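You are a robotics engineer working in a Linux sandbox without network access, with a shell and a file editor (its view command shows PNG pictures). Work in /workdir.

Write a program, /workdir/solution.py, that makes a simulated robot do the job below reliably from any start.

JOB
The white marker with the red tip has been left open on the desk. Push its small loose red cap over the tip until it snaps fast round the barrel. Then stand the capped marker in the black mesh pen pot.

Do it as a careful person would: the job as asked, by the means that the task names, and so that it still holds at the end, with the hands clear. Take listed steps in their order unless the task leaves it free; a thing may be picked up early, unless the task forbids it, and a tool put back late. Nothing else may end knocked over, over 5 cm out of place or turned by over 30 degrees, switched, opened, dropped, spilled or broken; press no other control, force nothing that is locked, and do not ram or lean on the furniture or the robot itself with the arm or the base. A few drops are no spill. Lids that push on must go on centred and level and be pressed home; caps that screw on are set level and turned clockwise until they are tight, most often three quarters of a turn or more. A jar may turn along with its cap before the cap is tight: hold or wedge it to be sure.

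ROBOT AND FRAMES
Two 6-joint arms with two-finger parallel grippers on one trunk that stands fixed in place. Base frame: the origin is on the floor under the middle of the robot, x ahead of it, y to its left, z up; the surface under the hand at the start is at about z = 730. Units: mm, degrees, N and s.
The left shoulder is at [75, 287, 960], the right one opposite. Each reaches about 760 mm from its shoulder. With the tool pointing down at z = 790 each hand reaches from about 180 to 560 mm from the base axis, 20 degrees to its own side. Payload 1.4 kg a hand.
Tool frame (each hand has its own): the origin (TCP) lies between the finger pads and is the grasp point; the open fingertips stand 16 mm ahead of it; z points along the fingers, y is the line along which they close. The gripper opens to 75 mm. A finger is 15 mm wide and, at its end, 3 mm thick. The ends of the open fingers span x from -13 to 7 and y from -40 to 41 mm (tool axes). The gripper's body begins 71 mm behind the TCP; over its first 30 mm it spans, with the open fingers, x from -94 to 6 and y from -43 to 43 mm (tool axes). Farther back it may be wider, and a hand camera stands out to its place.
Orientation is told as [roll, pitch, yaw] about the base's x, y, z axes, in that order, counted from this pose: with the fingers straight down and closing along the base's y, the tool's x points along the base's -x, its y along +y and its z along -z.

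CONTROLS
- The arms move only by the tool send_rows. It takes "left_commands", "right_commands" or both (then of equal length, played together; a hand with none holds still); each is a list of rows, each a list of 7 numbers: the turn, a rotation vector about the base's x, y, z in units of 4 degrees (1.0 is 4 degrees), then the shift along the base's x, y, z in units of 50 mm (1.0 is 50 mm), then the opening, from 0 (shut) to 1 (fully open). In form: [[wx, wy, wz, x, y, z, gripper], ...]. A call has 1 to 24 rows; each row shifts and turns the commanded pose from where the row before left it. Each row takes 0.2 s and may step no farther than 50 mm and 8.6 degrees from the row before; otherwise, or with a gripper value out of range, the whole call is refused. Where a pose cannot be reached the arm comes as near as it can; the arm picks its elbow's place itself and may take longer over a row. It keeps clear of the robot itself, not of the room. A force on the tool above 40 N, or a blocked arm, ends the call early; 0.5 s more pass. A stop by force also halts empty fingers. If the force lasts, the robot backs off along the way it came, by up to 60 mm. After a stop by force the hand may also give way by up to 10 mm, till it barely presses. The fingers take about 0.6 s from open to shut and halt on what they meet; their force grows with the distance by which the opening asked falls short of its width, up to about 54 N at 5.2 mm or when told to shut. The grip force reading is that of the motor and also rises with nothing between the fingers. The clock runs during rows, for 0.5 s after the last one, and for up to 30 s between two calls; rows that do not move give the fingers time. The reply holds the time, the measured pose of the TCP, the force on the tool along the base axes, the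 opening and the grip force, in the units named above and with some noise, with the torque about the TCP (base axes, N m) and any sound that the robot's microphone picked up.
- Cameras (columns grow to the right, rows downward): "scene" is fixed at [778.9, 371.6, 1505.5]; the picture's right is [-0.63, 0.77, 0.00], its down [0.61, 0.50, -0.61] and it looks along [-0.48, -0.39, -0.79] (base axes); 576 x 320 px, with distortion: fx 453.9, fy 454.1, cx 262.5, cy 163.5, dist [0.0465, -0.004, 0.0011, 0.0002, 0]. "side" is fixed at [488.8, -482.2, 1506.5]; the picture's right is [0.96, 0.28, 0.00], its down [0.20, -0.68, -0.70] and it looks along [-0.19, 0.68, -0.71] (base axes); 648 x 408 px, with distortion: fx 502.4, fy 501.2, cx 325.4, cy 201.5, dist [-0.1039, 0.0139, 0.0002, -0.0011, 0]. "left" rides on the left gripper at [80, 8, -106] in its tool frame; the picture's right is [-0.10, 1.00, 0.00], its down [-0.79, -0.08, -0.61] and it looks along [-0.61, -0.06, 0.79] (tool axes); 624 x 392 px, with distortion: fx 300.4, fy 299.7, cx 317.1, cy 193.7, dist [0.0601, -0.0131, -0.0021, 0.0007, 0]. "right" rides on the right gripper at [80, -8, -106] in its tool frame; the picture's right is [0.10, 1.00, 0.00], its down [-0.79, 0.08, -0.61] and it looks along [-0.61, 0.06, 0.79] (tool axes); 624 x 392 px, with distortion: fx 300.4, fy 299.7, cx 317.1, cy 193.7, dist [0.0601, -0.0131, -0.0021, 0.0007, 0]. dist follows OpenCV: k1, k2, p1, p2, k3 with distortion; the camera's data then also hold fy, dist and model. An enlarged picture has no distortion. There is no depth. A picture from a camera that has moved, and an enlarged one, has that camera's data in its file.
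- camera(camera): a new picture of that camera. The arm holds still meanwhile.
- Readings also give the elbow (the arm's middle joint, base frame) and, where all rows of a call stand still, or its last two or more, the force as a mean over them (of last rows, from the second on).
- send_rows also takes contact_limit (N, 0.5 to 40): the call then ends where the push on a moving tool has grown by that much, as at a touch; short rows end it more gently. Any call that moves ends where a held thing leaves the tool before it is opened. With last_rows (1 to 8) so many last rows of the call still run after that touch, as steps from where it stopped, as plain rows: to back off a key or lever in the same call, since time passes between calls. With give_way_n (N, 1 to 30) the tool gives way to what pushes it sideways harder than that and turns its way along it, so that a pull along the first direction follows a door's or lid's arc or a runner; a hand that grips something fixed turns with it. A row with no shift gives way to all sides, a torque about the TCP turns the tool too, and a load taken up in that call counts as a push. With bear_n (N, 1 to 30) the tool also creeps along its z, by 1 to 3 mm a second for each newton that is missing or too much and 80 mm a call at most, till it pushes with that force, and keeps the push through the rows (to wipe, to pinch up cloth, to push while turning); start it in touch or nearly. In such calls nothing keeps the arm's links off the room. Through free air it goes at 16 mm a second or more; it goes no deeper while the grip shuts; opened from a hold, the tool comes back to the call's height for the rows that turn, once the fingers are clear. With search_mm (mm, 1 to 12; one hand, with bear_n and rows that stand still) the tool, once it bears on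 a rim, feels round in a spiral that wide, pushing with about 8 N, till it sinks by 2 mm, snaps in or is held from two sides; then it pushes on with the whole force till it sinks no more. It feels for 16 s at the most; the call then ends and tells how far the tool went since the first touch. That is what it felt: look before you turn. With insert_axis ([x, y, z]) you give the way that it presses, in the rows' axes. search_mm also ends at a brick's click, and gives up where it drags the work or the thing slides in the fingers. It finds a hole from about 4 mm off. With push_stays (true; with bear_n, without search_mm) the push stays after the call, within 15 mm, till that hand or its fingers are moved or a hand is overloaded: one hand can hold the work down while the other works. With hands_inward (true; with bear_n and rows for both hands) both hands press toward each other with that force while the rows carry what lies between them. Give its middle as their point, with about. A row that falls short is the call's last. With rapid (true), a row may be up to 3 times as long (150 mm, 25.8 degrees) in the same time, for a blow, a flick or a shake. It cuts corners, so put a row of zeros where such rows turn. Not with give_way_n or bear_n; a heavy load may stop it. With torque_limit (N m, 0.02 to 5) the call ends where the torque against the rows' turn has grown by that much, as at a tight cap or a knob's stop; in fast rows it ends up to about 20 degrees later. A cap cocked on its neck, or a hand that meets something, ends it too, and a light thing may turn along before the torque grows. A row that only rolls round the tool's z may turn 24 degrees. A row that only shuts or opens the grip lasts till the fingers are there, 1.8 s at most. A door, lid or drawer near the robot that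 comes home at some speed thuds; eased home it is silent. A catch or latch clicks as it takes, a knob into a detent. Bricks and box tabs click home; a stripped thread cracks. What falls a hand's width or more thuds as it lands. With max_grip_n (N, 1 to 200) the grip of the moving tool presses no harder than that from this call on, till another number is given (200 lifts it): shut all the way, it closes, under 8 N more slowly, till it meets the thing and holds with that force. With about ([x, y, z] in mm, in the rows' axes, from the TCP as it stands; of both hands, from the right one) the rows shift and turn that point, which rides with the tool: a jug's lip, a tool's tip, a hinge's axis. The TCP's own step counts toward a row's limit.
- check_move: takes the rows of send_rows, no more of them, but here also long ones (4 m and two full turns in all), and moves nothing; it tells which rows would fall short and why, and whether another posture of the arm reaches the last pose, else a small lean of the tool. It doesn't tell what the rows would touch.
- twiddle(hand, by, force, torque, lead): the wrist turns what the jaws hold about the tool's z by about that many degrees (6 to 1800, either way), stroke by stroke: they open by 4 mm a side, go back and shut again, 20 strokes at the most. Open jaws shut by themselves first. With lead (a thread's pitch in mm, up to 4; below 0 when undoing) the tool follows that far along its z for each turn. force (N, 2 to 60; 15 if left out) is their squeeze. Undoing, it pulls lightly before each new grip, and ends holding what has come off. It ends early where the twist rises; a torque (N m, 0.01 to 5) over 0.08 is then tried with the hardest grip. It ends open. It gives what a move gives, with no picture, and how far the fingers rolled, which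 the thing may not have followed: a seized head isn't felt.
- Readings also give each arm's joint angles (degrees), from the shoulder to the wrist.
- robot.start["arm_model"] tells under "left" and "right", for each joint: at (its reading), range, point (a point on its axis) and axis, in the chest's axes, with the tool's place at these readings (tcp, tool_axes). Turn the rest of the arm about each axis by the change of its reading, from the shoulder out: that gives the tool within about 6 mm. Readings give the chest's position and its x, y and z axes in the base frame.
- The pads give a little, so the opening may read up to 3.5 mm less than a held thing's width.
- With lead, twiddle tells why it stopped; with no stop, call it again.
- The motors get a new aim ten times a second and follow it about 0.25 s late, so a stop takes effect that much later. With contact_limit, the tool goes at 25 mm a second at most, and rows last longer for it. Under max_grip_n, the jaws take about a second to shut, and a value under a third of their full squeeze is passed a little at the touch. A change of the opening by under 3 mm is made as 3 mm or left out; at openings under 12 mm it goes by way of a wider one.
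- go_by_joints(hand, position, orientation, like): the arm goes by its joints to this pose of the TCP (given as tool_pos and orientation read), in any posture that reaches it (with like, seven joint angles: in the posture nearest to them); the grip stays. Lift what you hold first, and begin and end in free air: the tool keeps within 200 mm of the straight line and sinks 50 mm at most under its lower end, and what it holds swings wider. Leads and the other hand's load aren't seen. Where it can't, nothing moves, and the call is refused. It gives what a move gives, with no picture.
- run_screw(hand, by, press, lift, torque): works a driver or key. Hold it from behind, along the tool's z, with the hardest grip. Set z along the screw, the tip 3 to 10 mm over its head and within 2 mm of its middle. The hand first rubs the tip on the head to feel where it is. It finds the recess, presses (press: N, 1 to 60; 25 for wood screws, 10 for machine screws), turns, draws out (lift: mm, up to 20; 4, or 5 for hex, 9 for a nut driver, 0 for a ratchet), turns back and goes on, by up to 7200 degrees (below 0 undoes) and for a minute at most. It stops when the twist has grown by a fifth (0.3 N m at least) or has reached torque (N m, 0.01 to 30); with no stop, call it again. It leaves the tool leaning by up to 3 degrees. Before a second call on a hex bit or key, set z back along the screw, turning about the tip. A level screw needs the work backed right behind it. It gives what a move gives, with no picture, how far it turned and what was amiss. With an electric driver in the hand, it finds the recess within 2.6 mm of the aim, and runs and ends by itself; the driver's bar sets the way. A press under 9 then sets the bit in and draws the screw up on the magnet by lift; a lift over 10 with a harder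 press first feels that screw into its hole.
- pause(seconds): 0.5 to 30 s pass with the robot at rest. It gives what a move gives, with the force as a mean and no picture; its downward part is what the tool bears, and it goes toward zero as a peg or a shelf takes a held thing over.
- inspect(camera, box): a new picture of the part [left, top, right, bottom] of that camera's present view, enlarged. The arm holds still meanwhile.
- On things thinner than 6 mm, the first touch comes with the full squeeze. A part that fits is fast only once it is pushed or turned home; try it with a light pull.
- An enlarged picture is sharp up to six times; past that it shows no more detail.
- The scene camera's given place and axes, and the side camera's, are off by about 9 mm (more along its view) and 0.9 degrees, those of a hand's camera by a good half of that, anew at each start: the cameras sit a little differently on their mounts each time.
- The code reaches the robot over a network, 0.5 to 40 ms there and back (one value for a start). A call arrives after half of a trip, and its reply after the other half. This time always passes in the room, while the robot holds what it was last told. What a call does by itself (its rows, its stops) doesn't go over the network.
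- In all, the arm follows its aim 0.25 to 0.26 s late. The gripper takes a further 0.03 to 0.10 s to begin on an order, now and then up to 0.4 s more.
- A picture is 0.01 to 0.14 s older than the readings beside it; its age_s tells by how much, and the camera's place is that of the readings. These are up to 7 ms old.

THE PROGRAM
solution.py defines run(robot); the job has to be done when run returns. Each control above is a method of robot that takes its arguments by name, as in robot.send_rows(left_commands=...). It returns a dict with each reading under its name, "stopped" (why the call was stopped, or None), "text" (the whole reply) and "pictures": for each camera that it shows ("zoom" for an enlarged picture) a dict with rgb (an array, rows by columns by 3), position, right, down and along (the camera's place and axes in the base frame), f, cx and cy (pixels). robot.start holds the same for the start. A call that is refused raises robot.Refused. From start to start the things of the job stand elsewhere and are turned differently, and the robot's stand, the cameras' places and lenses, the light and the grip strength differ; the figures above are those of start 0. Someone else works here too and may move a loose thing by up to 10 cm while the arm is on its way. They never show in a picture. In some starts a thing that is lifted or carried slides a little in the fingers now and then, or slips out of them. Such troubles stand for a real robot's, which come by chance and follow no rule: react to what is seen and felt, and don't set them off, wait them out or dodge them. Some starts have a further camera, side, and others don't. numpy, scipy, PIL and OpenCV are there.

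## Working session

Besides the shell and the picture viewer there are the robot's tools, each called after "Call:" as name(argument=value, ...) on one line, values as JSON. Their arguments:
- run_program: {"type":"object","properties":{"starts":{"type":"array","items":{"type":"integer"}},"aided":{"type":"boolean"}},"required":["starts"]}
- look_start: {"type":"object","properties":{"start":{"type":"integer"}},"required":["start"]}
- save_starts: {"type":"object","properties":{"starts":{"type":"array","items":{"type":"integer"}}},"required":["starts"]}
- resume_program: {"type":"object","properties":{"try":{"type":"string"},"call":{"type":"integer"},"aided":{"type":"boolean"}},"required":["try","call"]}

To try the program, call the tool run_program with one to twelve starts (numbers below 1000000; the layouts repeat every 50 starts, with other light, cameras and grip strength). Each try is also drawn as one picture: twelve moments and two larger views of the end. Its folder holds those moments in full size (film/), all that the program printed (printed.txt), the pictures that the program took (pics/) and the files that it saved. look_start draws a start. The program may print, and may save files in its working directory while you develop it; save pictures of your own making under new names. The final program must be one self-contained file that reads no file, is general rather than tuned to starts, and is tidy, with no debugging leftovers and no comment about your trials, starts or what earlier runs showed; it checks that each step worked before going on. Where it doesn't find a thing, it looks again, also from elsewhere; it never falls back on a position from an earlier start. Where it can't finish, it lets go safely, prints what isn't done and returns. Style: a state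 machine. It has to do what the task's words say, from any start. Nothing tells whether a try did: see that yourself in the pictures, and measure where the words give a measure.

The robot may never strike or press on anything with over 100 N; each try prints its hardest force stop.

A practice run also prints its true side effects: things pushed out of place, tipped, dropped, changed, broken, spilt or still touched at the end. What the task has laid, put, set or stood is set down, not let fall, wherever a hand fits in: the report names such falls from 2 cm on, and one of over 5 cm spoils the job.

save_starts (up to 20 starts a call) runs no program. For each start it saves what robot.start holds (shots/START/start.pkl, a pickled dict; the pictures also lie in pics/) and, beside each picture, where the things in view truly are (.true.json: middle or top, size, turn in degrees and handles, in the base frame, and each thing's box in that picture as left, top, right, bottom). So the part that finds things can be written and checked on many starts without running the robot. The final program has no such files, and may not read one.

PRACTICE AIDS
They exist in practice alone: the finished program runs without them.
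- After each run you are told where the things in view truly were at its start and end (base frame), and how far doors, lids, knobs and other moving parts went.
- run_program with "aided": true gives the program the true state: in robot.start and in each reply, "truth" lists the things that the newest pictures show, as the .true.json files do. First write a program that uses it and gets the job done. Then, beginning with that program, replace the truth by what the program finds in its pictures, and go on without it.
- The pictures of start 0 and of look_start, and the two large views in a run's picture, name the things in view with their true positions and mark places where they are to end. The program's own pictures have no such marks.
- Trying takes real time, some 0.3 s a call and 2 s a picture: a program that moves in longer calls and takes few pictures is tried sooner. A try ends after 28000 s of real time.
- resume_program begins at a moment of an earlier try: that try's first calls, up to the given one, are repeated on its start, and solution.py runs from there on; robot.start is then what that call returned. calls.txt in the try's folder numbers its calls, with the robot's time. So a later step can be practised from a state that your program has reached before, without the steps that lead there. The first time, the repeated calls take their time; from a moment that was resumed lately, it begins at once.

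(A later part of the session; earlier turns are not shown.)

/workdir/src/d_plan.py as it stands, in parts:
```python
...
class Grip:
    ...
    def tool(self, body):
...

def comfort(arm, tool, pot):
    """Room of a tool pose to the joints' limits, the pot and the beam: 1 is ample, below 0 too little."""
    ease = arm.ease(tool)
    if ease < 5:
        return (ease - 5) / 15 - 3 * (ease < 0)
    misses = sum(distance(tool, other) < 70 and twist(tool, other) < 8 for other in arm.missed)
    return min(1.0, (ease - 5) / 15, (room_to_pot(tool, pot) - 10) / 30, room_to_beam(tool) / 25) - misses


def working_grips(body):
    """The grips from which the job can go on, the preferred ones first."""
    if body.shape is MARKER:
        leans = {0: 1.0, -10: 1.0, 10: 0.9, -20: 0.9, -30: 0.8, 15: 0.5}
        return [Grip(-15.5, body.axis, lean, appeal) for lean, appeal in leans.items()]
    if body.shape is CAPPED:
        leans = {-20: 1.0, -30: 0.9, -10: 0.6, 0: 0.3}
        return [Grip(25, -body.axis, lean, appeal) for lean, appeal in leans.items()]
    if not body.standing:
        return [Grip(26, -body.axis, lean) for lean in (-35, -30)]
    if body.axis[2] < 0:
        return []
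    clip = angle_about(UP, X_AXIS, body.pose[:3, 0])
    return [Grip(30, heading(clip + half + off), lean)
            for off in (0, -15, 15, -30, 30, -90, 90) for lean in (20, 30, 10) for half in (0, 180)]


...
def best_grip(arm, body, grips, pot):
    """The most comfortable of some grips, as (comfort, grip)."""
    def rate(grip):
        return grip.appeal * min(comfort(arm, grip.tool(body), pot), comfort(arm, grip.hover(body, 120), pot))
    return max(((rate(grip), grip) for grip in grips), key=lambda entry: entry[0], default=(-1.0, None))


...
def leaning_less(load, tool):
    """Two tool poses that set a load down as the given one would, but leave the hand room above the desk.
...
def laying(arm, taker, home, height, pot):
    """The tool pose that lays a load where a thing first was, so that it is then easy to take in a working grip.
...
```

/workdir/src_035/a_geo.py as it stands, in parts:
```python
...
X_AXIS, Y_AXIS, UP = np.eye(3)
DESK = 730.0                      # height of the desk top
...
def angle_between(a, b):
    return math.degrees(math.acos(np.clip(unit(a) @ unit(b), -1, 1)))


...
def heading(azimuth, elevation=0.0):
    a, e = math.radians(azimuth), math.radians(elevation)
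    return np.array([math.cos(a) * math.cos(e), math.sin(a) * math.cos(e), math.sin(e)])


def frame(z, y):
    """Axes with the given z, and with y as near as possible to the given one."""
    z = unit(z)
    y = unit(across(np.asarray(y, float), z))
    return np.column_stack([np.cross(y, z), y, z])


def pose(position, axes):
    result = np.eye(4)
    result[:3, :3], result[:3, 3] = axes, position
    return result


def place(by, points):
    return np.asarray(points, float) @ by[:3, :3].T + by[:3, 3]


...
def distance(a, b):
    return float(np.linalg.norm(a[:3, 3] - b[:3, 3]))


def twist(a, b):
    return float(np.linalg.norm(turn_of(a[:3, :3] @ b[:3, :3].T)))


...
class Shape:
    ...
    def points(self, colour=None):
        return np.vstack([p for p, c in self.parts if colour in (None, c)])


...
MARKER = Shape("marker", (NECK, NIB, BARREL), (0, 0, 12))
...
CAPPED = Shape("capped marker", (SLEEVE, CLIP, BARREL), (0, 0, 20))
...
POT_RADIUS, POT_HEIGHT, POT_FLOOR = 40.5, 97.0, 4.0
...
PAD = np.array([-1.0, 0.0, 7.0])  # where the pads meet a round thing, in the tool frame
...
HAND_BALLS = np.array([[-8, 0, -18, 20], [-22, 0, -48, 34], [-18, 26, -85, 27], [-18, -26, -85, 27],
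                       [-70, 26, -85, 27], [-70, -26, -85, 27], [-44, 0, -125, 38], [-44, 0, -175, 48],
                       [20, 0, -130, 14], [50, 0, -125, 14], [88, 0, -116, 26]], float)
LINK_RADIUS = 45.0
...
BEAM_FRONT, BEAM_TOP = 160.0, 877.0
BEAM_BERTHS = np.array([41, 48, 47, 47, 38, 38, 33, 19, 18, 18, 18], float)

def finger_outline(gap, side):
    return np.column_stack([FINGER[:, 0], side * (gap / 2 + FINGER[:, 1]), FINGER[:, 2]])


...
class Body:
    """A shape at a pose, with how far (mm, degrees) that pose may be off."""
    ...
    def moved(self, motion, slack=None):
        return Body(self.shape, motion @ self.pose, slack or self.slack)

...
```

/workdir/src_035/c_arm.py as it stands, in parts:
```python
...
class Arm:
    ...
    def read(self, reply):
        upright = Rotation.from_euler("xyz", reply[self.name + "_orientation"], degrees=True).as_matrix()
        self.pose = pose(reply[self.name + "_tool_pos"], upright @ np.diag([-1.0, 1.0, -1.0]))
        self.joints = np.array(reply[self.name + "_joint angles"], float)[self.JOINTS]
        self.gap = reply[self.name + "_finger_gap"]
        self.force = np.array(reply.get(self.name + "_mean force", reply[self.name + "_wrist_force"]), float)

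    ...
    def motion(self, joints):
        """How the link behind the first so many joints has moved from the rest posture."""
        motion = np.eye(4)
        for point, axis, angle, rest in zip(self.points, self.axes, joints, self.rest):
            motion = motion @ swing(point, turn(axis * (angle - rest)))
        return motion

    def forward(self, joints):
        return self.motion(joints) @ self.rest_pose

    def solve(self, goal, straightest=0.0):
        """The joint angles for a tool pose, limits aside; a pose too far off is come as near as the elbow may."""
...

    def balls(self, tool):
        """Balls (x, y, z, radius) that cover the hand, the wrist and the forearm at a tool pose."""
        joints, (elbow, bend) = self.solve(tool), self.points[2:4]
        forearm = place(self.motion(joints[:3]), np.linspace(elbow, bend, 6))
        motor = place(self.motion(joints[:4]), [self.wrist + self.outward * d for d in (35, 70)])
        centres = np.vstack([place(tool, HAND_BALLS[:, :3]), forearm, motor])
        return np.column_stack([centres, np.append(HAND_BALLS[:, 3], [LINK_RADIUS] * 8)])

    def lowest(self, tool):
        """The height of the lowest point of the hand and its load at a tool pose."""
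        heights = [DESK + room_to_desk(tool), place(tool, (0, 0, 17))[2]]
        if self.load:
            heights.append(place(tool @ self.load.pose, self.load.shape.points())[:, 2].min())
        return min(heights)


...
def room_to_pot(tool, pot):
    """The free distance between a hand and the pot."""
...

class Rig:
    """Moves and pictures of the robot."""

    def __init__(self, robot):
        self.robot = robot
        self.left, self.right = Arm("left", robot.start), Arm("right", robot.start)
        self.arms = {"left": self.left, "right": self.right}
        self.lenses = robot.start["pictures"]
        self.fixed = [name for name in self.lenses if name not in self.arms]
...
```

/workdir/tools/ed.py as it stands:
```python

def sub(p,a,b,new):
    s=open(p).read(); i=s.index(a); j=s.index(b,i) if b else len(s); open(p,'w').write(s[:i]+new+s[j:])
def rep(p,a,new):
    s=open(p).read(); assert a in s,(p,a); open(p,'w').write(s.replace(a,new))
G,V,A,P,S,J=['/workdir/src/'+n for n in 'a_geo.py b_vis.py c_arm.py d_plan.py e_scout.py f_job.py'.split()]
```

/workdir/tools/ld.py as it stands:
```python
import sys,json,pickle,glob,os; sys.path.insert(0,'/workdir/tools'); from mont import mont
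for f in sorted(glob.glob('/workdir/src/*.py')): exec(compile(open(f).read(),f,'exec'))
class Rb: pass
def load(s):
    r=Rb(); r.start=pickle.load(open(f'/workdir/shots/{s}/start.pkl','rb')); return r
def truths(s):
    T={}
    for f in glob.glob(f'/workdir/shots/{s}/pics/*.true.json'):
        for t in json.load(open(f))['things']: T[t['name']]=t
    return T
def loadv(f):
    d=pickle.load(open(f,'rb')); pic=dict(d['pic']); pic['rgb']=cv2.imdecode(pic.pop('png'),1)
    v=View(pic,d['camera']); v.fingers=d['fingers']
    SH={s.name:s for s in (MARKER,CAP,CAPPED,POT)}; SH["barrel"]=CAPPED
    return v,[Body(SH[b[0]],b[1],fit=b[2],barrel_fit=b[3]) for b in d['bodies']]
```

```bash
cd /workdir && python3 tools/rep.py 8; for s in 127 128 129 130 131 132 133 134; do echo "-- $s"; grep -A3 "^laid" runs/038_start$s/log.txt | grep -E "^laid" | cut -c1-150; grep -A6 "^laid" runs/038_start$s/log.txt | grep -E "^sight" | head -1| cut -c1-150; done; sed -n '/== carry_to_pot/,$p' runs/038_start129/log.txt | cut -c1-200
```

```text
038_start127 | Done | sight [0.82, 0.9] joint [0.91, 0.91] snap 13.0 pot 0.89 0.93 0.88 0.73 0.88 0.84 [[-8, -10, 125], [1, -14, 19]] over 0.95/4 | left 0.96 [  7. -11. 116.] 4
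     turn_round FAULT tilt
038_start128 | Done | sight [0.73, 0.87] joint [0.93, 0.94] snap 13.0 pot 0.84 0.88 0.89 0.29 0.84 0.81 [[3, -2, 132], [4, 0, 19]] over 0.91/-1 | left 0.99 [  9.   3. 116.] 3
     take_marker held marker 0.96 0.5 moved [ -3.   -0.1 -11.8] 30.9 in tool [12.5  0.1  4.2] [ 0.86 -0.01 -0.51]
     take_marker SETBACK the marker slid in the fingers
     turn_round FAULT tilt
     turn_round MISSES [4.0, 8.5] [26.  66.8 51.8 74.8 69.2 58.9] [-10.8   5.    0.2]
     turn_round SHORT 27 [ -7.   1. -26.] [27.9 60.  55.6 76.5 68.2 60.9]
038_start129 | Done | sight [0.0, 0.56] joint [0.9, 0.91] snap 10.0 pot 0.84 0.91 0.89 0.74 0.84 0.83 [[7, -2, 132], [11, -2, 19]] over 0.82/-1 | left 0.94 [ 31. -11. 116.] 15
     take_marker SETBACK the marker is no longer where it was seen
     line_up SETBACK the tip was not seen in front of the cap
     turn_round FAULT tilt
     turn_round TEXT ['the left forearm leant on something, up to 7 N']
     turn_round TEXT ['the left forearm leant on something, up to 11 N']
     turn_round MISSES [14.9, 15.0] [ 9.2 51.1 98.5 40.6 38.7 72.4] [-2.3 -1.   9.1]
     turn_round TEXT ['the left forearm leant on something, up to 11 N']
     turn_round TEXT ['the left forearm leant on something, up to 10 N']
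     turn_round SHORT 39 [-27.   4. -28.] [  9.2  44.4 100.4  54.1  38.7  72.4]
038_start130 | Done | sight [0.32, 0.75] joint [0.96, 0.97, 0.97] snap 10.0 pot 0.9 0.88 0.89 0.84 0.8 0.84 [[-11, 6, 132], [-2, 0, 135], [0, 2, 19]] over 1.0/9 0.99/-1 | left 0.93 [  8.  -2. 118.] 5
     take_marker held marker 0.97 0.25 moved [ 1.5  0.2 -6.3] 11.8 in tool [17.5  0.1  6.6] [ 0.98  0.01 -0.21]
     line_up SETBACK the tip was not seen in front of the cap
     turn_round FAULT tilt
038_start131 | Done | sight [0.01, 0.73] joint [0.81, 0.88] snap 13.0 pot 0.87 0.91 0.86 0.74 0.78 0.8 [[-1, 5, 134], [5, 4, 19]] over 0.98/4 | left 0.96 [  4.   5. 117.] 4
     take_marker SETBACK the marker is no longer where it was seen
     turn_round FAULT tilt
     turn_round SHORT 65 [20.  9. 61.] [15.5 71.  76.  71.3 25.4 52.4]
     turn_round STOP stopped in row 1 (left hand): the force on the tool passed its limit at 40 N (the readings are from after the stop); the commanded pose is now the measured one
     turn_round TEXT ['stops so far: 1, the hardest at 40 N']
     turn_round SETBACK stopped in row 1 (left hand): the force on the tool passed its limit at 40 N (the readings are from after the stop); the commanded pose is now the measured one
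     recover TEXT ['stops so far: 1, the hardest at 40 N']
     recover TEXT ['stops so far: 1, the hardest at 40 N']
     recover TEXT ['stops so far: 1, the hardest at 40 N']
     recover TEXT ['stops so far: 1, the hardest at 40 N']
     take_capped TEXT ['stops so far: 1, the hardest at 40 N']
     take_capped TEXT ['stops so far: 1, the hardest at 40 N']
     take_capped TEXT ['stops so far: 1, the hardest at 40 N']
     take_capped TEXT ['stops so far: 1, the hardest at 40 N']
     take_capped TEXT ['stops so far: 1, the hardest at 40 N']
     take_capped TEXT ['stops so far: 1, the hardest at 40 N']
     take_capped TEXT ['stops so far: 1, the hardest at 40 N']
     take_capped TEXT ['stops so far: 1, the hardest at 40 N']
     take_capped TEXT ['stops so far: 1, the hardest at 40 N']
     take_capped TEXT ['stops so far: 1, the hardest at 40 N']
     take_capped TEXT ['stops so far: 1, the hardest at 40 N']
     take_capped TEXT ['stops so far: 1, the hardest at 40 N']
     take_capped TEXT ['stops so far: 1, the hardest at 40 N']
     take_capped TEXT ['stops so far: 1, the hardest at 40 N']
     take_capped TEXT ['stops so far: 1, the hardest at 40 N']
     take_capped TEXT ['stops so far: 1, the hardest at 40 N']
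     take_capped TEXT ['stops so far: 1, the hardest at 40 N']
     take_capped TEXT ['stops so far: 1, the hardest at 40 N']
     take_capped TEXT ['stops so far: 1, the hardest at 40 N']
     take_capped TEXT ['stops so far: 1, the hardest at 40 N']
     carry_to_pot TEXT ['stops so far: 1, the hardest at 40 N']
     carry_to_pot TEXT ['stops so far: 1, the hardest at 40 N']
     carry_to_pot TEXT ['stops so far: 1, the hardest at 40 N']
     carry_to_pot TEXT ['stops so far: 1, the hardest at 40 N']
     carry_to_pot TEXT ['stops so far: 1, the hardest at 40 N']
     carry_to_pot TEXT ['stops so far: 1, the hardest at 40 N']
     lower TEXT ['stops so far: 1, the hardest at 40 N']
     lower TEXT ['stops so far: 1, the hardest at 40 N']
     lower TEXT ['stops so far: 1, the hardest at 40 N']
     lower TEXT ['stops so far: 1, the hardest at 40 N']
     lower TEXT ['stops so far: 1, the hardest at 40 N']
     lower TEXT ['stops so far: 1, the hardest at 40 N']
     lower TEXT ['stops so far: 1, the hardest at 40 N']
     lower TEXT ['stops so far: 1, the hardest at 40 N']
     lower TEXT ['stops so far: 1, the hardest at 40 N']
     lower TEXT ['stops so far: 1, the hardest at 40 N']
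     check_pot TEXT ['stops so far: 1, the hardest at 40 N']
     check_pot TEXT ['stops so far: 1, the hardest at 40 N']
038_start132 | Done | sight [0.0, 0.77] joint [0.94, 0.92, 0.97] snap 13.0 pot 0.76 0.78 0.71 0.7 0.74 0.7 [[-15, 4, 133], [-6, 0, 135], [0, -2, 19]] over 0.84/8 0.79/1 | left 0.85 [ 11.  -1. 116.] 2
     take_marker SETBACK the marker is no longer where it was seen
     turn_round FAULT tilt
     take_capped STOP stopped in row 7 (left hand): the held thing left the tool; the commanded pose is now the measured one
     take_capped SETBACK the capped marker slipped out of the fingers
     take_capped TEXT ['heard: thud']
     take_capped SETBACK the capped marker slipped out of the fingers
     recover STOP stopped in row 1 (right hand): the held thing left the tool; the commanded pose is now the measured one
     recover TEXT ['heard: thud']
     recover SETBACK stopped in row 1 (right hand): the held thing left the tool; the commanded pose is now the measured one
     take_capped SHORT 22 [  2.  -7. -21.] [ 54.2  60.1  53.9  66.2 118.1 -88.3]
     take_capped SHORT 30 [ 8.  4. 29.] [ 43.3  54.3  73.   52.8  86.1 -94.1]
     take_capped SHORT 34 [ -4.  -0. -34.] [ 58.3  54.   65.1  67.2 112.4 -79.8]
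038_start133 | Done | sight [0.9, 0.93] joint [0.81, 0.8] snap 13.0 pot 0.91 0.86 0.88 0.8 0.76 0.81 [[0, 0, 135], [7, -1, 19]] over 0.99/2 | left 0.97 [ 16.   1. 114.] 3
     turn_round FAULT tilt
038_start134 | Done | sight [0.92, 0.93] joint [0.9, 0.88] snap 10.0 pot 0.89 0.89 0.86 0.6 0.72 0.81 [[0, -2, 144], [-3, -1, 19]] over 1.0/-5 | left 0.98 [  3.  -7. 117.] 5
     turn_round FAULT tilt
-- 127
laid [363.  62. 748.] [0.22 0.8  0.56] 45 [-1.5 -3.1 13.4] [-0.5 -1.9  6.7]
sight capped marker 0.9 0.67 moved [ 19.3 -14.1 -12.5] 1.7 in tool [-13.2 -25.  148.3] [-0.95 -0.01 -0.3 ]
-- 128
laid [431.  18. 745.] [-1.  0. -0.] 0 [0.7 0.6 3.5] [-1.9  0.8  6.2]
laid [406.  14. 748.] [-0.69 -0.48  0.55] 45 [ 3.7 -0.4 13.3] [ 4.1 -1.2  4.2]
sight marker 0.96 0.62 moved [ 7.1 -3.5 -2.7] 0.3 in tool [ -3.6  -0.2 145.6] [ 0.98  0.   -0.18]
-- 129
laid [395.  92. 793.] [-0.32 -0.79  0.53] 45 [18.7 15.3 59. ] [-2.3 -1.   9.1]
-- 130
laid [393.  42. 747.] [0.14 0.83 0.54] 44 [-0.1 -5.6 11.1] [-1.6 -0.4  6.8]
sight capped marker 0.95 0.74 moved [-11.9  -7.6 -13.8] 3.1 in tool [-15.3   8.  147.1] [-0.96  0.02 -0.28]
-- 131
laid [365.  47. 791.] [-0.37 -0.7   0.61] 45 [20.2  9.  58.2] [-9.9 14.3 32.9]
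-- 132
laid [422.  -4. 744.] [-0.64 -0.54  0.55] 46 [ 8.5  0.7 11.7] [-0.1  0.2  6.4]
laid [423.   0. 757.] [-0.66 -0.56  0.49] 41 [ 8.2  4.3 25.9] [-1.9  2.1 11.5]
sight capped marker 0.91 0.65 moved [ -8.9  17.5 -13.1] 0.5 in tool [-16.6 -19.7 151.2] [-0.95 -0.01 -0.32]
-- 133
laid [374.  23. 750.] [0.36 0.75 0.55] 45 [-1.3 -6.1 15.9] [-3.8  1.8  7.2]
sight capped marker 0.96 0.68 moved [ 15.   -1.3 -16.3] 1.1 in tool [-27.3 -17.3 145.9] [-0.95 -0.01 -0.32]
-- 134
laid [369. -19. 751.] [-0.68 -0.49  0.55] 46 [ 6.6  1.7 17.4] [0.4 2.8 9.9]
sight capped marker 0.97 0.8 moved [  5.8  11.5 -14.6] 2.2 in tool [-12.8  -2.7 147.6] [-0.95 -0.02 -0.3 ]
== carry_to_pot 147.0
held capped marker 0.96 0.9 moved [ 1.2  0.4 -1.5] 0.7 in tool [25.   0.4  6.6] [-1.   -0.    0.01]
pot right 0.82 [518. 172. 766.] 0.91 [542. 203. 751.] [-0.01 -0.06  1.  ]
pot left 0.84 [525. 182. 748.] 0.89 [545. 183. 739.] [-0.05  0.02  1.  ]
pot scene 0.77 [555. 178. 730.] 0.74 [556. 175. 735.] [-0.01  0.02  1.  ]
pot side 0.87 [542. 188. 730.] 0.84 [544. 184. 734.] [-0.   -0.01  1.  ]
held capped marker 0.97 0.51 moved [ 0.3  0.  -0.3] 0.3 in tool [25.3  0.4  6.2] [-1.   -0.    0.02]
standing [ 14.  35. 135. -72.  90.   0.] [ 0.17 -0.04  0.98]
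still 0.88 0.91 [ 1.5  0.4 -1.1]
over 0.82 -1 4.5 [ 0.7 -0.7 -0. ]
TRUE [('marker', [548.0, 185.0, 911.0], 12), ('pen pot', [541.0, 187.0, 779.0], 0), ('marker cap', [559.0, 181.0, 961.0], 12)]
FIX scene 39 [-6.0, 2.1, 22.6]
FIX side 40 [-6.0, 2.1, 22.6]
== lower 166.8
low [0.5 0.3 8.1] [-0.2 -0.5  2.2]
low [0.4 0.5 4.6] [0.4 0.2 1.9]
low [ 0.2 -0.2  1.9] [0.3 0.7 2.7]
low [ 1.2 -0.3  1.5] [-3.  -0.7  4.2]
low [ 1.9 -0.4  1.4] [-0.8 -0.3  4.1]
TRUE [('marker', [552.0, 185.0, 798.0], 10), ('pen pot', [541.0, 187.0, 779.0], 0), ('marker cap', [561.0, 180.0, 848.0], 10)]
== check_pot 181.5
pot left 0.79 [525. 180. 748.] 0.83 [545. 181. 740.] [-0.05  0.02  1.  ]
in pot left 0.94 [ 31. -11. 116.] 15
```

```bash
cd /workdir && cat > tools/t32.py <<'E'
exec(open('/workdir/tools/ld.py').read())
rig=Rig(load(29)); L=rig.left
for name,q,pot in (('129a',[ 9.2,51.1,98.5,40.6,38.7,72.4],(535,189)),('129b',[ 9.2,44.4,100.4,54.1,38.7,72.4],(535,189)),('131',[15.5,71.,76.,71.3,25.4,52.4],(578,140))):
    t=L.forward(np.array(q)); B=L.balls(t)
    print(name,'tcp',t[:3,3].round(),'z',t[:3,2].round(2),'x',t[:3,0].round(2),'lean',round(angle_between(t[:3,2],-UP)))
    for k,b in enumerate(B):
        beside=np.hypot(*(b[:2]-pot))-POT_RADIUS; above=b[2]-DESK-POT_HEIGHT
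        if k in (6,7,10) or k>13: print('  ',k,b.round(),'pot',round(math.hypot(max(beside,0),max(above,0))-b[3]),'desk',round(b[2]-b[3]-DESK))
E
python3 tools/t32.py; grep -n -B3 -A12 "== turn_round" runs/038_start131/log.txt | cut -c1-200; grep -n -A14 "== turn_round" runs/038_start129/log.txt | cut -c1-200; ls runs/038_start131/film; grep -n "" runs/038_start131/calls.txt | sed -n '95,125p' | cut -c1-120
```

```text
129a tcp [393.  88. 804.] z [-0.23 -0.75 -0.62] x [-0.26 -0.56  0.79] lean 52
   6 [433. 207. 847.  38.] pot 28 desk 79
   7 [445. 244. 877.  48.] pot 34 desk 99
   10 [397. 126. 945.  26.] pot 136 desk 189
   14 [ 387.  247. 1017.   45.] pot 179 desk 242
   15 [421. 241. 981.  45.] pot 131 desk 206
   16 [456. 236. 945.  45.] pot 83 desk 170
   17 [477. 232. 866.  45.] pot 5 desk 91
   18 [511. 227. 860.  45.] pot -12 desk 85
129b tcp [366.  92. 850.] z [-0.32 -0.74 -0.59] x [-0.14 -0.58  0.8 ] lean 54
   6 [413. 210. 889.  38.] pot 66 desk 121
   7 [429. 247. 918.  48.] pot 74 desk 140
   10 [391. 127. 989.  26.] pot 173 desk 233
   14 [ 375.  249. 1049.   45.] pot 213 desk 274
   15 [ 412.  243. 1016.   45.] pot 166 desk 241
   16 [450. 237. 983.  45.] pot 121 desk 208
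   17 [459. 235. 902.  45.] pot 44 desk 127
   18 [492. 230. 890.  45.] pot 21 desk 115
131 tcp [364.  44. 800.] z [-0.5  -0.8  -0.34] x [-0.12 -0.32  0.94] lean 70
   6 [432. 158. 801.  38.] pot 69 desk 33
   7 [457. 198. 818.  48.] pot 46 desk 40
   10 [411. 109. 922.  26.] pot 135 desk 166
   14 [426. 198. 942.  45.] pot 123 desk 167
   15 [461. 188. 908.  45.] pot 73 desk 133
   16 [497. 179. 873.  45.] pot 23 desk 98
   17 [479. 184. 793.  45.] pot 23 desk 18
   18 [506. 176. 772.  45.] pot -5 desk -3
62-ramp 0.0 [-0.2 -0.1  1.2] moved [[1.4, -0.5, -0.8], [1.0, -0.5, -1.6]] [0.4, 0.1] F [-0.1, 0.5] snap
63-== let_go_cap 99.4
64-== choose 102.0
65:== turn_round 102.0
66-FAULT tilt
67-held capped marker 0.88 0.33 moved [ 0.4  0.1 -0.5] 0.8 in tool [12.9  0.5 15.2] [ 0.84 -0.    0.54]
68-SHORT 65 [20.  9. 61.] [15.5 71.  76.  71.3 25.4 52.4]
69-laid [365.  47. 791.] [-0.37 -0.7   0.61] 45 [20.2  9.  58.2] [-9.9 14.3 32.9]
70-STOP stopped in row 1 (left hand): the force on the tool passed its limit at 40 N (the readings are from after the stop); the commanded pose is now the measured one
71-TEXT ['stops so far: 1, the hardest at 40 N']
72-SETBACK stopped in row 1 (left hand): the force on the tool passed its limit at 40 N (the readings are from after the stop); the commanded pose is now the measured one
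73-== recover 117.8
74-TEXT ['stops so far: 1, the hardest at 40 N']
75-TEXT ['stops so far: 1, the hardest at 40 N']
76-TEXT ['stops so far: 1, the hardest at 40 N']
77-TEXT ['stops so far: 1, the hardest at 40 N']
69:== turn_round 103.1
70-FAULT tilt
71-held capped marker 0.95 0.12 moved [-0.4 -0.   0.5] 0.2 in tool [14.1  0.1 12.8] [ 0.94 -0.    0.34]
72-TEXT ['the left forearm leant on something, up to 7 N']
73-TEXT ['the left forearm leant on something, up to 11 N']
74-MISSES [14.9, 15.0] [ 9.2 51.1 98.5 40.6 38.7 72.4] [-2.3 -1.   9.1]
75-laid [395.  92. 793.] [-0.32 -0.79  0.53] 45 [18.7 15.3 59. ] [-2.3 -1.   9.1]
76-TEXT ['the left forearm leant on something, up to 11 N']
77-TEXT ['the left forearm leant on something, up to 10 N']
78-SHORT 39 [-27.   4. -28.] [  9.2  44.4 100.4  54.1  38.7  72.4]
79-== choose 116.2
80-== take_capped 116.2
81-grip 0.16 (array([0.34, 0.94, 0.02]), 0)
82-sight capped marker 0.88 0.94 moved [  1.8  -0.1 -50.2] 4.2 in tool [ 19.9   6.4 178.1] [-1.   -0.05  0.05]
83-sight capped marker 0.91 0.57 moved [-5.3 -1.7 -8.6] 3.9 in tool [16.9 -8.5 91.4] [-1.    0.01 -0.06]
00_0s.png
01_20s.png
02_31s.png
03_43s.png
04_60s.png
05_77s.png
06_89s.png
07_107s.png
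08_130s.png
09_154s.png
10_171s.png
11_197s.png
95:95 98.0 s send_rows
96:96 99.4 s send_rows
97:97 100.3 s send_rows
98:98 102.0 s send_rows
99:99 102.1 s inspect
100:100 103.6 s send_rows
101:101 104.4 s send_rows
102:102 106.7 s send_rows
103:103 108.5 s send_rows
104:104 109.8 s send_rows
105:105 110.5 s send_rows
106:106 111.3 s send_rows
107:107 112.0 s send_rows
108:108 112.7 s send_rows
109:109 117.1 s send_rows
110:110 117.8 s send_rows
111:111 118.8 s send_rows
112:112 119.5 s send_rows
113:113 121.8 s send_rows
114:114 122.6 s send_rows
115:115 124.3 s send_rows
116:116 129.7 s send_rows
117:117 133.6 s send_rows
118:118 133.6 s inspect
119:119 136.6 s send_rows
120:120 136.6 s inspect
121:121 138.2 s send_rows
122:122 140.0 s send_rows
123:123 140.7 s send_rows
124:124 140.7 s inspect
125:125 142.1 s send_rows
```

```bash
cd /workdir && cat tools/t23.py; grep -n "room_to_pot\|room_to_desk\|room_to_beam" src/*.py | cut -c1-170
```

```text
exec(open('/workdir/tools/ld.py').read())
import time
note=lambda *a:None
rig=Rig(load(0)); L,R=rig.left,rig.right
seen=set()
for s in range(50):
    T=truths(s); m=np.array(T['marker']['centre']); c=np.array(T['marker cap']['centre']); pot=np.array(T['pen pot']['centre']); pot[2]=DESK
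    ax=heading(180); mk=Body(MARKER,pose(m+ax*30.8,frame(ax,UP)))
    cp=Body(CAP,pose(c-UP*20,turn(UP*-90)))
    L.load=R.load=None
    r1,g1=best_grip(L,mk,working_grips(mk),pot); r2,g2=best_grip(R,cp,working_grips(cp),pot)
    L.load=mk.moved(inverse(g1.tool(mk))); R.load=cp.moved(inverse(g2.tool(cp)))
    key=tuple(m[:2].round(-1)); mt=''
    if 0:
        seen.add(key); a,b=meeting(L,R,m[:2],pot,[]); mt=(L.solve(a).round(),R.solve(b).round())
    L.load=Body(CAPPED,L.load.pose); t0=time.time(); tl=laying(L,L,mk,739.,pot); dt=time.time()-t0; laid=L.load.moved(tl); lc=comfort(L,tl,pot)
    L.load=None; r3,g3=best_grip(L,laid,working_grips(laid),pot); L.load=laid.moved(inverse(g3.tool(laid)))
    st=standing_in(L,pot); pk=peeking(L,pot,st,[]); L.pose=L.lifted(g3.tool(laid))
    sw=np.vstack([L.balls(p) for p in (*L.route(pk),shifted(st,UP*115),st)]); R.load=None; w=watching(R,pot,sw,[])
    row=[r1,r2,lc,r3,comfort(L,st,None),comfort(L,shifted(st,UP*125),None),comfort(L,pk,None),comfort(R,w,None)]
    print(s,(laid.centre-m)[:2].round(),round(angle_about(UP,X_AXIS,laid.axis)),round(dt,1),m[:2],pot[:2],np.round(row,1),g1.lean,g3.lean,round(np.linalg.norm(place(pk,L.camera[:3,3])-pot-UP*48)))
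src/c_arm.py:157:        heights = [DESK + room_to_desk(tool), place(tool, (0, 0, 17))[2]]
src/c_arm.py:170:def room_to_pot(tool, pot):
src/c_arm.py:180:def room_to_desk(tool):
src/c_arm.py:185:def room_to_beam(tool):
src/d_plan.py:41:    return min(1.0, (ease - 5) / 15, (room_to_pot(tool, pot) - 10) / 30, room_to_beam(tool) / 25) - misses
src/d_plan.py:162:        return min(rating, room_to_desk(tool) / 40) - abs(slant) / 40 - abs(arm.solve(tool)[4] - 90) / 100, tool
```

```bash
cd /workdir && cat > tools/t33.py <<'E'
exec(open('/workdir/tools/ld.py').read())
import time
note=lambda *a:None
rig=Rig(load(0)); L,R=rig.left,rig.right
def rp(B,pot):
    beside=np.linalg.norm(B[:,:2]-pot[:2],axis=1)-POT_RADIUS; above=B[:,2]-DESK-POT_HEIGHT
    return (np.hypot(beside.clip(0),above.clip(0))-B[:,3]).min()
rows=[]
for s in range(int(sys.argv[1]),50,int(sys.argv[2])):
    T=truths(s); m=np.array(T['marker']['centre']); pot=np.array(T['pen pot']['centre']); pot[2]=DESK
    ax=heading(180); mk=Body(MARKER,pose(m+ax*30.8,frame(ax,UP)))
    out=[]
    for shape in (MARKER,CAPPED):
      for sw in (-30,10,38):
        a=np.array([math.cos(math.radians(sw)),0,-math.sin(math.radians(sw))])
        L.load=Body(shape,pose(PAD+a*15.5,frame(a,Y_AXIS)))
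        tl=laying(L,L,mk,739.,pot); laid=L.load.moved(tl); B=L.balls(leaning_less(L.load,tl)[1]); c=comfort(L,leaning_less(L.load,tl)[1],pot)
        L.load=None; r3,g3=best_grip(L,laid,working_grips(laid),pot); B2=L.balls(g3.tool(laid))
        out.append(f"{c:4.1f} {rp(B[11:],pot):3.0f} {(B[11:,2]-45-DESK).min():3.0f} {r3:4.1f} {rp(B2[11:],pot):3.0f}")
    print(f"{s:2d}",(pot-m)[:2],' | '.join(out))
E
python3 tools/t33.py 0 4 > /tmp/a.txt &
python3 tools/t33.py 1 4 > /tmp/b.txt; wait; cat /tmp/a.txt /tmp/b.txt
```

```text
 0 [248. 169.]  1.0  53  80  1.0 159 |  1.0 191 147  1.0 169 |  1.0 254 143  1.0 169 |  1.0  49  80  1.0 338 |  1.0 187 145  1.0 332 |  1.0 265 133  1.0 332
 4 [254. 124.]  1.0  19  84  1.0 126 |  1.0 161 145  1.0 129 |  1.0 243 135  1.0 129 |  1.0 278  80  1.0  20 |  1.0 157 145  1.0 308 |  1.0 240 133  1.0 308
 8 [232. 188.]  1.0  57  93  0.9  90 |  1.0 191 147  0.9 193 |  1.0 248 145  0.9 193 |  1.0  79  81  0.7 375 |  1.0 203 145  1.0 349 |  1.0 266 133  1.0 333
12 [142. 127.]  1.0 187  92  1.0 148 |  1.0 110 147  1.0 100 |  1.0 149 144  1.0 100 |  0.5   7  94  0.6 248 |  1.0 107 145  1.0 228 |  1.0 168 133  1.0 228
16 [246. 140.]  1.0  28  80  1.0 137 |  1.0 171 147  1.0 148 |  1.0 236 143  1.0 148 |  1.0  24  80  1.0 316 |  1.0 167 145  1.0 312 |  1.0 246 133  1.0 312
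20 [256.  25.]  1.0  20  92  1.0  64 |  1.0 117 147  0.9 120 |  1.0 198 143  0.9 120 |  1.0  32  81  0.8 310 |  1.0 111 145  1.0 261 |  1.0 193 133  1.0 261
24 [306. 111.]  1.0  95  93  0.9 120 |  1.0 209 148  0.9 211 |  1.0 236 149  0.9 191 |  1.0 125  80  0.6 421 |  1.0 230 145  1.0 393 |  1.0 271 133  1.0 341
28 [318.  72.]  1.0  57  85  1.0 145 |  1.0 177 146  1.0 143 |  1.0 266 137  1.0 143 |  1.0 296  80  1.0  67 |  1.0 172 145  1.0 332 |  1.0 260 133  1.0 332
32 [261. 218.]  1.0  94  84  1.0 199 |  1.0 232 145  1.0 203 |  1.0 309 135  1.0 203 |  1.0 351  80  1.0  68 |  1.0 228 145  1.0 374 |  1.0 307 133  1.0 374
36 [223. 209.]  1.0  69  93  0.9 103 |  1.0 202 147  0.9 204 |  1.0 256 145  0.9 204 |  1.0  92  81  0.7 385 |  1.0 213 145  1.0 357 |  1.0 277 133  1.0 342
40 [169. 184.]  1.0 247  93  1.0 206 |  1.0 164 147  0.9 166 |  1.0 208 143  0.9 166 |  1.0  61  81  0.8 334 |  1.0 161 145  1.0 285 |  1.0 226 133  1.0 285
44 [140. 113.]  1.0 176  89  0.9 158 |  1.0  94 147  1.0 113 |  1.0 123 148  0.9  93 |  0.6  12  86  0.7 293 |  1.0 105 145  1.0 232 |  1.0 155 135  0.9 213
48 [344. 109.]  1.0  87  84  1.0 189 |  1.0 225 146  1.0 194 |  1.0 307 141  1.0 194 |  1.0 353  81  1.0  77 |  1.0 220 144  1.0 381 |  1.0 310 131  1.0 381
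 1 [162. 157.]  1.0 227  86  1.0 185 |  1.0 142 146  1.0 128 |  1.0 187 141  1.0 128 |  0.5  35  79  0.5 265 |  1.0 139 144  1.0 264 |  1.0 204 131  1.0 264
 5 [132.  26.]  1.0 144  79  1.0 107 |  1.0  75 148  1.0  76 |  1.0  90 146  1.0  76 |  1.0 172  74  0.7  24 |  1.0  73 145  0.9  60 |  0.8 134 119  1.0 200
 9 [328. 114.]  1.0  63  76  1.0 168 |  1.0 204 147  1.0 174 |  1.0 287 144  1.0 174 |  1.0  59  76  1.0 360 |  1.0 199 145  1.0 364 |  1.0 291 135  1.0 364
13 [324.  68.]  1.0  56  84  1.0 155 |  1.0 190 146  1.0 158 |  1.0 274 141  1.0 158 |  1.0 316  81  1.0  56 |  1.0 184 144  1.0 346 |  1.0 273 131  1.0 346
17 [101.  78.]  1.0 167  94  0.9 149 |  1.0  93 148  1.0  91 |  1.0 114 148  1.0  91 |  0.1 154  99 -0.3  50 |  1.0 102 142  0.8 242 |  1.0 150 135  1.0 209
21 [110. 191.]  1.0 238  82  1.0 172 |  1.0 151 147  1.0 145 |  1.0 177 145  1.0 145 |  1.0  72  80  1.0 311 |  1.0 149 145  1.0 266 |  1.0 209 133  1.0 266
25 [105. 151.]  1.0 188  93  1.0 153 |  1.0 121 147  0.9 123 |  1.0 148 143  0.9 123 |  0.9  53  80  0.6 273 |  1.0 119 145  1.0 222 |  1.0 169 133  1.0 222
29 [169. 110.]  1.0 188  82  1.0 146 |  1.0 104 148  1.0  91 |  1.0 150 147  1.0  91 |  0.9  -7  85  1.0 273 |  1.0 101 145  1.0 235 |  1.0 171 133  1.0 235
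33 [202.  62.]  1.0 177  85  1.0 136 |  1.0  94 145  1.0  67 |  1.0 170 135  1.0  67 |  1.0  -9  80  1.0 276 |  1.0  91 145  1.0 231 |  1.0 166 133  1.0 231
37 [198. 107.]  1.0 206  85  1.0 163 |  1.0 119 145  1.0  92 |  1.0 192 135  1.0  92 |  1.0   5  80  1.0 300 |  1.0 115 145  1.0 254 |  1.0 189 133  1.0 254
41 [111. 101.]  1.0 175  93  1.0 140 |  1.0 107 146  0.9 110 |  1.0 144 142  0.9 110 |  0.2   8  96  0.1 215 |  1.0 112 145  1.0 232 |  1.0 157 134  1.0 212
45 [222.  86.]  1.0 208  85  1.0 139 |  1.0 118 145  1.0  89 |  1.0 198 135  1.0  89 |  1.0  11  80  1.0 306 |  1.0 115 145  1.0 260 |  1.0 194 133  1.0 260
49 [104. 133.]  1.0 174  92  0.9 157 |  1.0 103 147  0.9 106 |  1.0 131 145  0.9 106 |  0.3  24  78  1.0 282 |  1.0 105 144  1.0 232 |  1.0 157 133  1.0 213
```

```bash
cd /workdir && python3 - <<'E'
exec(open('tools/ed.py').read())
sub(A,'    def balls(self, tool):','    def lowest(self','''    def link_balls(self, tool):
        """Balls (x, y, z, radius) that cover the forearm and the wrist's motor at a tool pose."""
        joints, (elbow, bend) = self.solve(tool), self.points[2:4]
        forearm = place(self.motion(joints[:3]), np.linspace(elbow, bend, 6))
        motor = place(self.motion(joints[:4]), [self.wrist + self.outward * d for d in (35, 70)])
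        return np.column_stack([np.vstack([forearm, motor]), np.full(8, LINK_RADIUS)])

    def balls(self, tool):
        return np.vstack([hand_balls(tool), self.link_balls(tool)])

''')
rep(A,'DESK + room_to_desk(tool), place','DESK + room_to_desk(hand_balls(tool)), place')
sub(A,'def room_to_pot(tool, pot):','class Rig:','''def room_to_pot(balls, pot):
    """The free distance between some balls and the pot."""
    beside = np.linalg.norm(balls[:, :2] - pot[:2], axis=1) - POT_RADIUS
    above = balls[:, 2] - DESK - POT_HEIGHT
    return float((np.hypot(beside.clip(0), above.clip(0)) - balls[:, 3]).min())


def room_to_desk(balls):
    """The free height under some balls."""
    return float((balls[:, 2] - balls[:, 3]).min() - DESK)


def room_to_beam(hand):
    """The free distance between the balls of a hand and the beam that carries the arms."""
    return float((np.hypot((hand[:, 0] - BEAM_FRONT).clip(0), (hand[:, 2] - BEAM_TOP).clip(0)) - BEAM_BERTHS).min())


''')
rep(G,'''def finger_outline(gap, side):''','''def hand_balls(tool):
    return np.column_stack([place(tool, HAND_BALLS[:, :3]), HAND_BALLS[:, 3]])


def finger_outline(gap, side):''')
sub(P,'def comfort(arm, tool, pot):','def working_grips','''def comfort(arm, tool, pot):
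    """Room of a tool pose to the joints' limits, the beam, the desk and the pot: 1 is ample, below 0 too little."""
    ease = arm.ease(tool)
    if ease < 5:
        return (ease - 5) / 15 - 3 * (ease < 0)
    hand, links = hand_balls(tool), arm.link_balls(tool)
    rooms = [1.0, (ease - 5) / 15, room_to_beam(hand) / 25, (room_to_desk(links) - 50) / 25]
    if pot is not None:
        rooms.append((room_to_pot(np.vstack([hand, links]), pot) - 10) / 30)
    return min(rooms) - sum(distance(tool, other) < 70 and twist(tool, other) < 8 for other in arm.missed)


''')
rep(P,'''        return min(rating, room_to_desk(tool) / 40) - abs(slant) / 40 - abs(arm.solve(tool)[4] - 90) / 100, tool''',
'''        rating = min(rating, room_to_desk(hand_balls(tool)) / 40)
        return rating - abs(slant) / 40 - abs(arm.solve(tool)[4] - 90) / 100, tool''')
E
python3 tools/t33.py 0 4 > /tmp/a.txt &
python3 tools/t33.py 1 4 > /tmp/b.txt; wait; cat /tmp/a.txt /tmp/b.txt | cut -c1-160; python3 tools/t23.py | awk '{print}' | cut -c1-130 | head -50
```

```text
 0 [248. 169.]  1.0  53  80  1.0 159 |  1.0 191 147  1.0 169 |  1.0 254 143  1.0 169 |  1.0  49  80  1.0 338 |  1.0 187 145  1.0 332 |  1.0 265 133  1.0 332
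 4 [254. 124.]  1.0 257  85  1.0 183 |  1.0 161 145  1.0 129 |  1.0 243 135  1.0 129 |  1.0  54  80  1.0 353 |  1.0 157 145  1.0 308 |  1.0 240 133  1.0 308
 8 [232. 188.]  1.0  57  93  0.9  90 |  1.0 191 147  0.9 193 |  1.0 248 145  0.9 193 |  1.0  79  81  0.7 375 |  1.0 203 145  1.0 349 |  1.0 266 133  1.0 333
12 [142. 127.]  1.0 187  92  1.0 148 |  1.0 110 147  1.0 100 |  1.0 149 144  1.0 100 |  0.4  36  74  0.6 239 |  1.0 107 145  1.0 228 |  1.0 168 133  1.0 228
16 [246. 140.]  1.0 264  79  1.0 193 |  1.0 171 147  1.0 148 |  1.0 236 143  1.0 148 |  1.0  40  84  1.0 334 |  1.0 167 145  1.0 312 |  1.0 246 133  1.0 312
20 [256.  25.]  1.0 206  93  1.0 160 |  1.0 117 147  0.9 120 |  1.0 198 143  0.9 120 |  0.7  32  81  0.8 310 |  1.0 111 145  1.0 261 |  1.0 193 133  1.0 261
24 [306. 111.]  1.0  95  93  0.9 120 |  1.0 209 148  0.9 211 |  1.0 236 149  0.9 191 |  1.0 125  80  0.6 421 |  1.0 230 145  1.0 393 |  1.0 271 133  1.0 341
28 [318.  72.]  1.0  57  85  1.0 145 |  1.0 177 146  1.0 143 |  1.0 266 137  1.0 143 |  1.0 296  80  1.0  67 |  1.0 172 145  1.0 332 |  1.0 260 133  1.0 332
32 [261. 218.]  1.0  94  84  1.0 199 |  1.0 232 145  1.0 203 |  1.0 309 135  1.0 203 |  1.0 351  80  1.0  68 |  1.0 228 145  1.0 374 |  1.0 307 133  1.0 374
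36 [223. 209.]  1.0  69  93  0.9 103 |  1.0 202 147  0.9 204 |  1.0 256 145  0.9 204 |  1.0  92  81  0.7 385 |  1.0 213 145  1.0 357 |  1.0 277 133  1.0 342
40 [169. 184.]  1.0 247  93  1.0 206 |  1.0 164 147  0.9 166 |  1.0 208 143  0.9 166 |  1.0  61  81  0.8 334 |  1.0 161 145  1.0 285 |  1.0 226 133  1.0 285
44 [140. 113.]  1.0 176  89  0.9 158 |  1.0  94 147  1.0 113 |  1.0 123 148  0.9  93 |  0.4  23  74  0.3 265 |  1.0 105 145  1.0 232 |  1.0 155 135  0.9 213
48 [344. 109.]  1.0  87  84  1.0 189 |  1.0 225 146  1.0 194 |  1.0 307 141  1.0 194 |  1.0 353  81  1.0  77 |  1.0 220 144  1.0 381 |  1.0 310 131  1.0 381
 1 [162. 157.]  1.0 227  86  1.0 185 |  1.0 142 146  1.0 128 |  1.0 187 141  1.0 128 |  0.5  35  79  0.5 265 |  1.0 139 144  1.0 264 |  1.0 204 131  1.0 264
 5 [132.  26.]  1.0 144  79  1.0 107 |  1.0  75 148  1.0  76 |  1.0  90 146  1.0  76 |  0.9 140  73  0.4  39 |  1.0  73 145  0.9  60 |  0.8 134 119  1.0 200
 9 [328. 114.]  1.0  63  76  1.0 168 |  1.0 204 147  1.0 174 |  1.0 287 144  1.0 174 |  1.0  59  76  1.0 360 |  1.0 199 145  1.0 364 |  1.0 291 135  1.0 364
13 [324.  68.]  1.0  56  84  1.0 155 |  1.0 190 146  1.0 158 |  1.0 274 141  1.0 158 |  1.0 316  81  1.0  56 |  1.0 184 144  1.0 346 |  1.0 273 131  1.0 346
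17 [101.  78.]  1.0 167  94  0.9 149 |  1.0  93 148  1.0  91 |  1.0 114 148  1.0  91 |  0.1 154  99 -0.3  50 |  1.0 102 142  0.8 242 |  1.0 150 135  1.0 209
21 [110. 191.]  1.0 238  82  1.0 172 |  1.0 151 147  1.0 145 |  1.0 177 145  1.0 145 |  1.0  72  80  1.0 311 |  1.0 149 145  1.0 266 |  1.0 209 133  1.0 266
25 [105. 151.]  1.0 188  93  1.0 153 |  1.0 121 147  0.9 123 |  1.0 148 143  0.9 123 |  0.9  53  80  0.6 273 |  1.0 119 145  1.0 222 |  1.0 169 133  1.0 222
29 [169. 110.]  1.0 188  82  1.0 146 |  1.0 104 148  1.0  91 |  1.0 150 147  1.0  91 |  0.8 217  71  0.6  38 |  1.0 101 145  1.0 235 |  1.0 171 133  1.0 235
33 [202.  62.]  1.0 177  85  1.0 136 |  1.0  94 145  1.0  67 |  1.0 170 135  1.0  67 |  1.0 220  76  0.6  39 |  1.0  91 145  1.0 231 |  1.0 166 133  1.0 231
37 [198. 107.]  1.0 206  85  1.0 163 |  1.0 119 145  1.0  92 |  1.0 192 135  1.0  92 |  0.9  37  85  0.8 329 |  1.0 115 145  1.0 254 |  1.0 189 133  1.0 254
41 [111. 101.]  1.0 175  93  1.0 140 |  1.0 107 146  0.9 110 |  1.0 144 142  0.9 110 |  0.1  13  98  0.1 213 |  1.0 112 145  1.0 232 |  1.0 157 134  1.0 212
45 [222.  86.]  1.0 208  85  1.0 139 |  1.0 118 145  1.0  89 |  1.0 198 135  1.0  89 |  1.0  46  85  0.9 333 |  1.0 115 145  1.0 260 |  1.0 194 133  1.0 260
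49 [104. 133.]  1.0 174  92  0.9 157 |  1.0 103 147  0.9 106 |  1.0 131 145  0.9 106 |  0.3  24  78  1.0 282 |  1.0 105 144  1.0 232 |  1.0 157 133  1.0 213
0 [55. -0.] -155 1.6 [317.  29.] [565. 198.] [1. 1. 1. 1. 1. 1. 1. 1.] 0 -20 378
1 [55. -0.] -155 1.5 [316. -21.] [478. 136.] [1.  1.  1.  1.  1.  1.  1.  0.9] 0 -20 378
2 [0. 0.] -150 1.3 [417.  29.] [630.  76.] [1. 1. 1. 1. 1. 1. 1. 1.] 0 -20 378
3 [0. 0.] 75 0.9 [416. -21.] [553.   8.] [0.8 1.  1.  0.9 1.  1.  1.  1. ] 10 -20 378
4 [55. -0.] -150 1.4 [367.  29.] [621. 153.] [1. 1. 1. 1. 1. 1. 1. 1.] 0 -20 378
5 [-0.  0.] 80 1.1 [367.  29.] [499.  55.] [0.6 1.  1.  0.9 1.  1.  1.  1. ] 10 -30 378
6 [30.  0.] -145 1.4 [366. -21.] [626.  30.] [1. 1. 1. 1. 1. 1. 1. 1.] 0 -20 378
7 [30.  0.] -145 1.3 [366. -21.] [614.  88.] [1. 1. 1. 1. 1. 1. 1. 1.] 0 -20 378
8 [0. 0.] -150 1.2 [417.  29.] [649. 217.] [1. 1. 1. 1. 1. 1. 1. 1.] 0 -20 378
9 [55.  0.] -155 1.4 [317.  79.] [645. 193.] [1. 1. 1. 1. 1. 1. 1. 1.] 0 -20 378
10 [30.  0.] -145 1.1 [366. -21.] [458. 180.] [1. 1. 1. 1. 1. 1. 1. 1.] 0 -20 378
11 [0. 0.] -150 1.1 [417.  29.] [645.  58.] [1. 1. 1. 1. 1. 1. 1. 1.] 0 -20 378
12 [ 38. -25.] -140 1.3 [317.  29.] [459. 156.] [1. 1. 1. 1. 1. 1. 1. 1.] 0 -20 378
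13 [55. -0.] -155 1.3 [316. -21.] [640.  47.] [1. 1. 1. 1. 1. 1. 1. 1.] 0 -20 378
14 [30.  0.] -145 1.1 [366. -21.] [465. 176.] [1.  1.  1.  1.  1.  1.  1.  0.5] 0 -20 378
15 [55. -0.] -150 1.3 [367.  29.] [594. 191.] [1. 1. 1. 1. 1. 1. 1. 1.] 0 -20 378
16 [55. -0.] -155 1.4 [316.  29.] [562. 169.] [1. 1. 1. 1. 1. 1. 1. 1.] 0 -20 378
17 [ 10. -22.] -160 0.8 [366.  29.] [467. 107.] [0.3 1.  0.8 1.  1.  1.  1.  1. ] 15 -20 378
18 [55. -0.] -150 1.4 [367.  29.] [622.  42.] [1. 1. 1. 1. 1. 1. 1. 1.] 0 -20 378
19 [55.  0.] -155 1.5 [316.  79.] [516. 284.] [1. 1. 1. 1. 1. 1. 1. 1.] 0 -20 378
20 [30.  0.] -145 1.3 [366. -21.] [622.   4.] [1. 1. 1. 1. 1. 1. 1. 1.] 0 -20 378
21 [55.  0.] -145 1.4 [366.  79.] [476. 270.] [1. 1. 1. 1. 1. 1. 1. 1.] 0 -20 378
22 [30.  0.] -145 1.1 [366. -21.] [486. 174.] [1. 1. 1. 1. 1. 1. 1. 1.] 0 -20 378
23 [55.  0.] -145 1.4 [367.  79.] [528. 257.] [1. 1. 1. 1. 1. 1. 1. 1.] 0 -20 378
24 [0. 0.] -155 0.9 [416. -21.] [722.  90.] [0.9 1.  1.  1.  1.  1.  1.  0.9] 10 -20 417
25 [30.  0.] -145 1.1 [366. -21.] [471. 130.] [1. 1. 1. 1. 1. 1. 1. 1.] 0 -20 378
26 [ 14. -25.] -150 1.0 [417.  29.] [522. 143.] [0.9 1.  1.  1.  1.  1.  1.  0.9] 10 -20 378
27 [55.  0.] -155 1.5 [317.  79.] [551. 131.] [1. 1. 1. 1. 1. 1. 1. 1.] 0 -20 378
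28 [55. -0.] -150 1.4 [366.  29.] [684. 101.] [1. 1. 1. 1. 1. 1. 1. 1.] 0 -20 417
29 [30.  0.] -150 1.5 [366.  79.] [535. 189.] [1. 1. 1. 1. 1. 1. 1. 1.] 0 -20 378
30 [30. -0.] -155 1.3 [366.  29.] [565.  93.] [1. 1. 1. 1. 1. 1. 1. 1.] 0 -20 378
31 [55. -0.] -155 1.5 [317.  29.] [578. 140.] [1. 1. 1. 1. 1. 1. 1. 1.] 0 -20 378
32 [55. -0.] -150 1.4 [367.  29.] [628. 247.] [1. 1. 1. 1. 1. 1. 1. 1.] 0 -20 378
33 [55. -0.] -155 1.4 [367.  29.] [569.  91.] [1.  1.  0.9 0.9 1.  1.  1.  0.9] 0 -20 378
34 [30.  0.] -145 1.4 [366. -21.] [643.  39.] [1.  1.  1.  1.  1.  1.  1.  0.9] 0 -20 378
35 [30.  0.] -145 1.2 [366. -21.] [603.   4.] [1. 1. 1. 1. 1. 1. 1. 1.] 0 -20 378
36 [0. 0.] -150 1.1 [417.  29.] [640. 238.] [1. 1. 1. 1. 1. 1. 1. 1.] 0 -20 378
37 [55. -0.] -150 1.4 [367.  29.] [565. 136.] [1. 1. 1. 1. 1. 1. 1. 1.] 0 -20 378
38 [55. -0.] -155 1.3 [316.  29.] [530. 152.] [1. 1. 1. 1. 1. 1. 1. 1.] 0 -20 378
39 [55. -0.] -150 1.3 [367.  29.] [643.  79.] [1. 1. 1. 1. 1. 1. 1. 1.] 0 -20 378
40 [30.  0.] -145 1.2 [366. -21.] [535. 163.] [1. 1. 1. 1. 1. 1. 1. 1.] 0 -20 378
41 [ 11. -23.] -160 1.0 [366. -21.] [477.  80.] [0.9 1.  1.  1.  1.  1.  1.  1. ] 10 -20 378
42 [0. 0.] -150 1.1 [417.  29.] [557.  83.] [0.9 1.  1.  1.  1.  1.  1.  0.9] 10 -20 378
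43 [55. -0.] -150 1.4 [367.  29.] [695. 147.] [1.  1.  1.  1.  1.  1.  1.  0.9] 0 -20 417
44 [ 37. -24.] -155 1.4 [366.  29.] [506. 142.] [1.  1.  1.  1.  1.  1.  1.  0.9] 0 -20 378
45 [55. -0.] -150 1.5 [367.  29.] [589. 115.] [1. 1. 1. 1. 1. 1. 1. 1.] 0 -20 378
46 [0. 0.] -135 0.9 [417.  29.] [524. 152.] [1. 1. 1. 1. 1. 1. 1. 1.] 0 -20 378
47 [55.  0.] -145 1.5 [367.  79.] [626. 210.] [1. 1. 1. 1. 1. 1. 1. 1.] 0 -20 378
48 [55. -0.] -155 1.4 [316. -21.] [660.  88.] [1. 1. 1. 1. 1. 1. 1. 1.] 0 -20 378
49 [0. 0.] -140 1.0 [417.  29.] [521. 162.] [1. 1. 1. 1. 1. 1. 1. 1.] 0 -20 378
```

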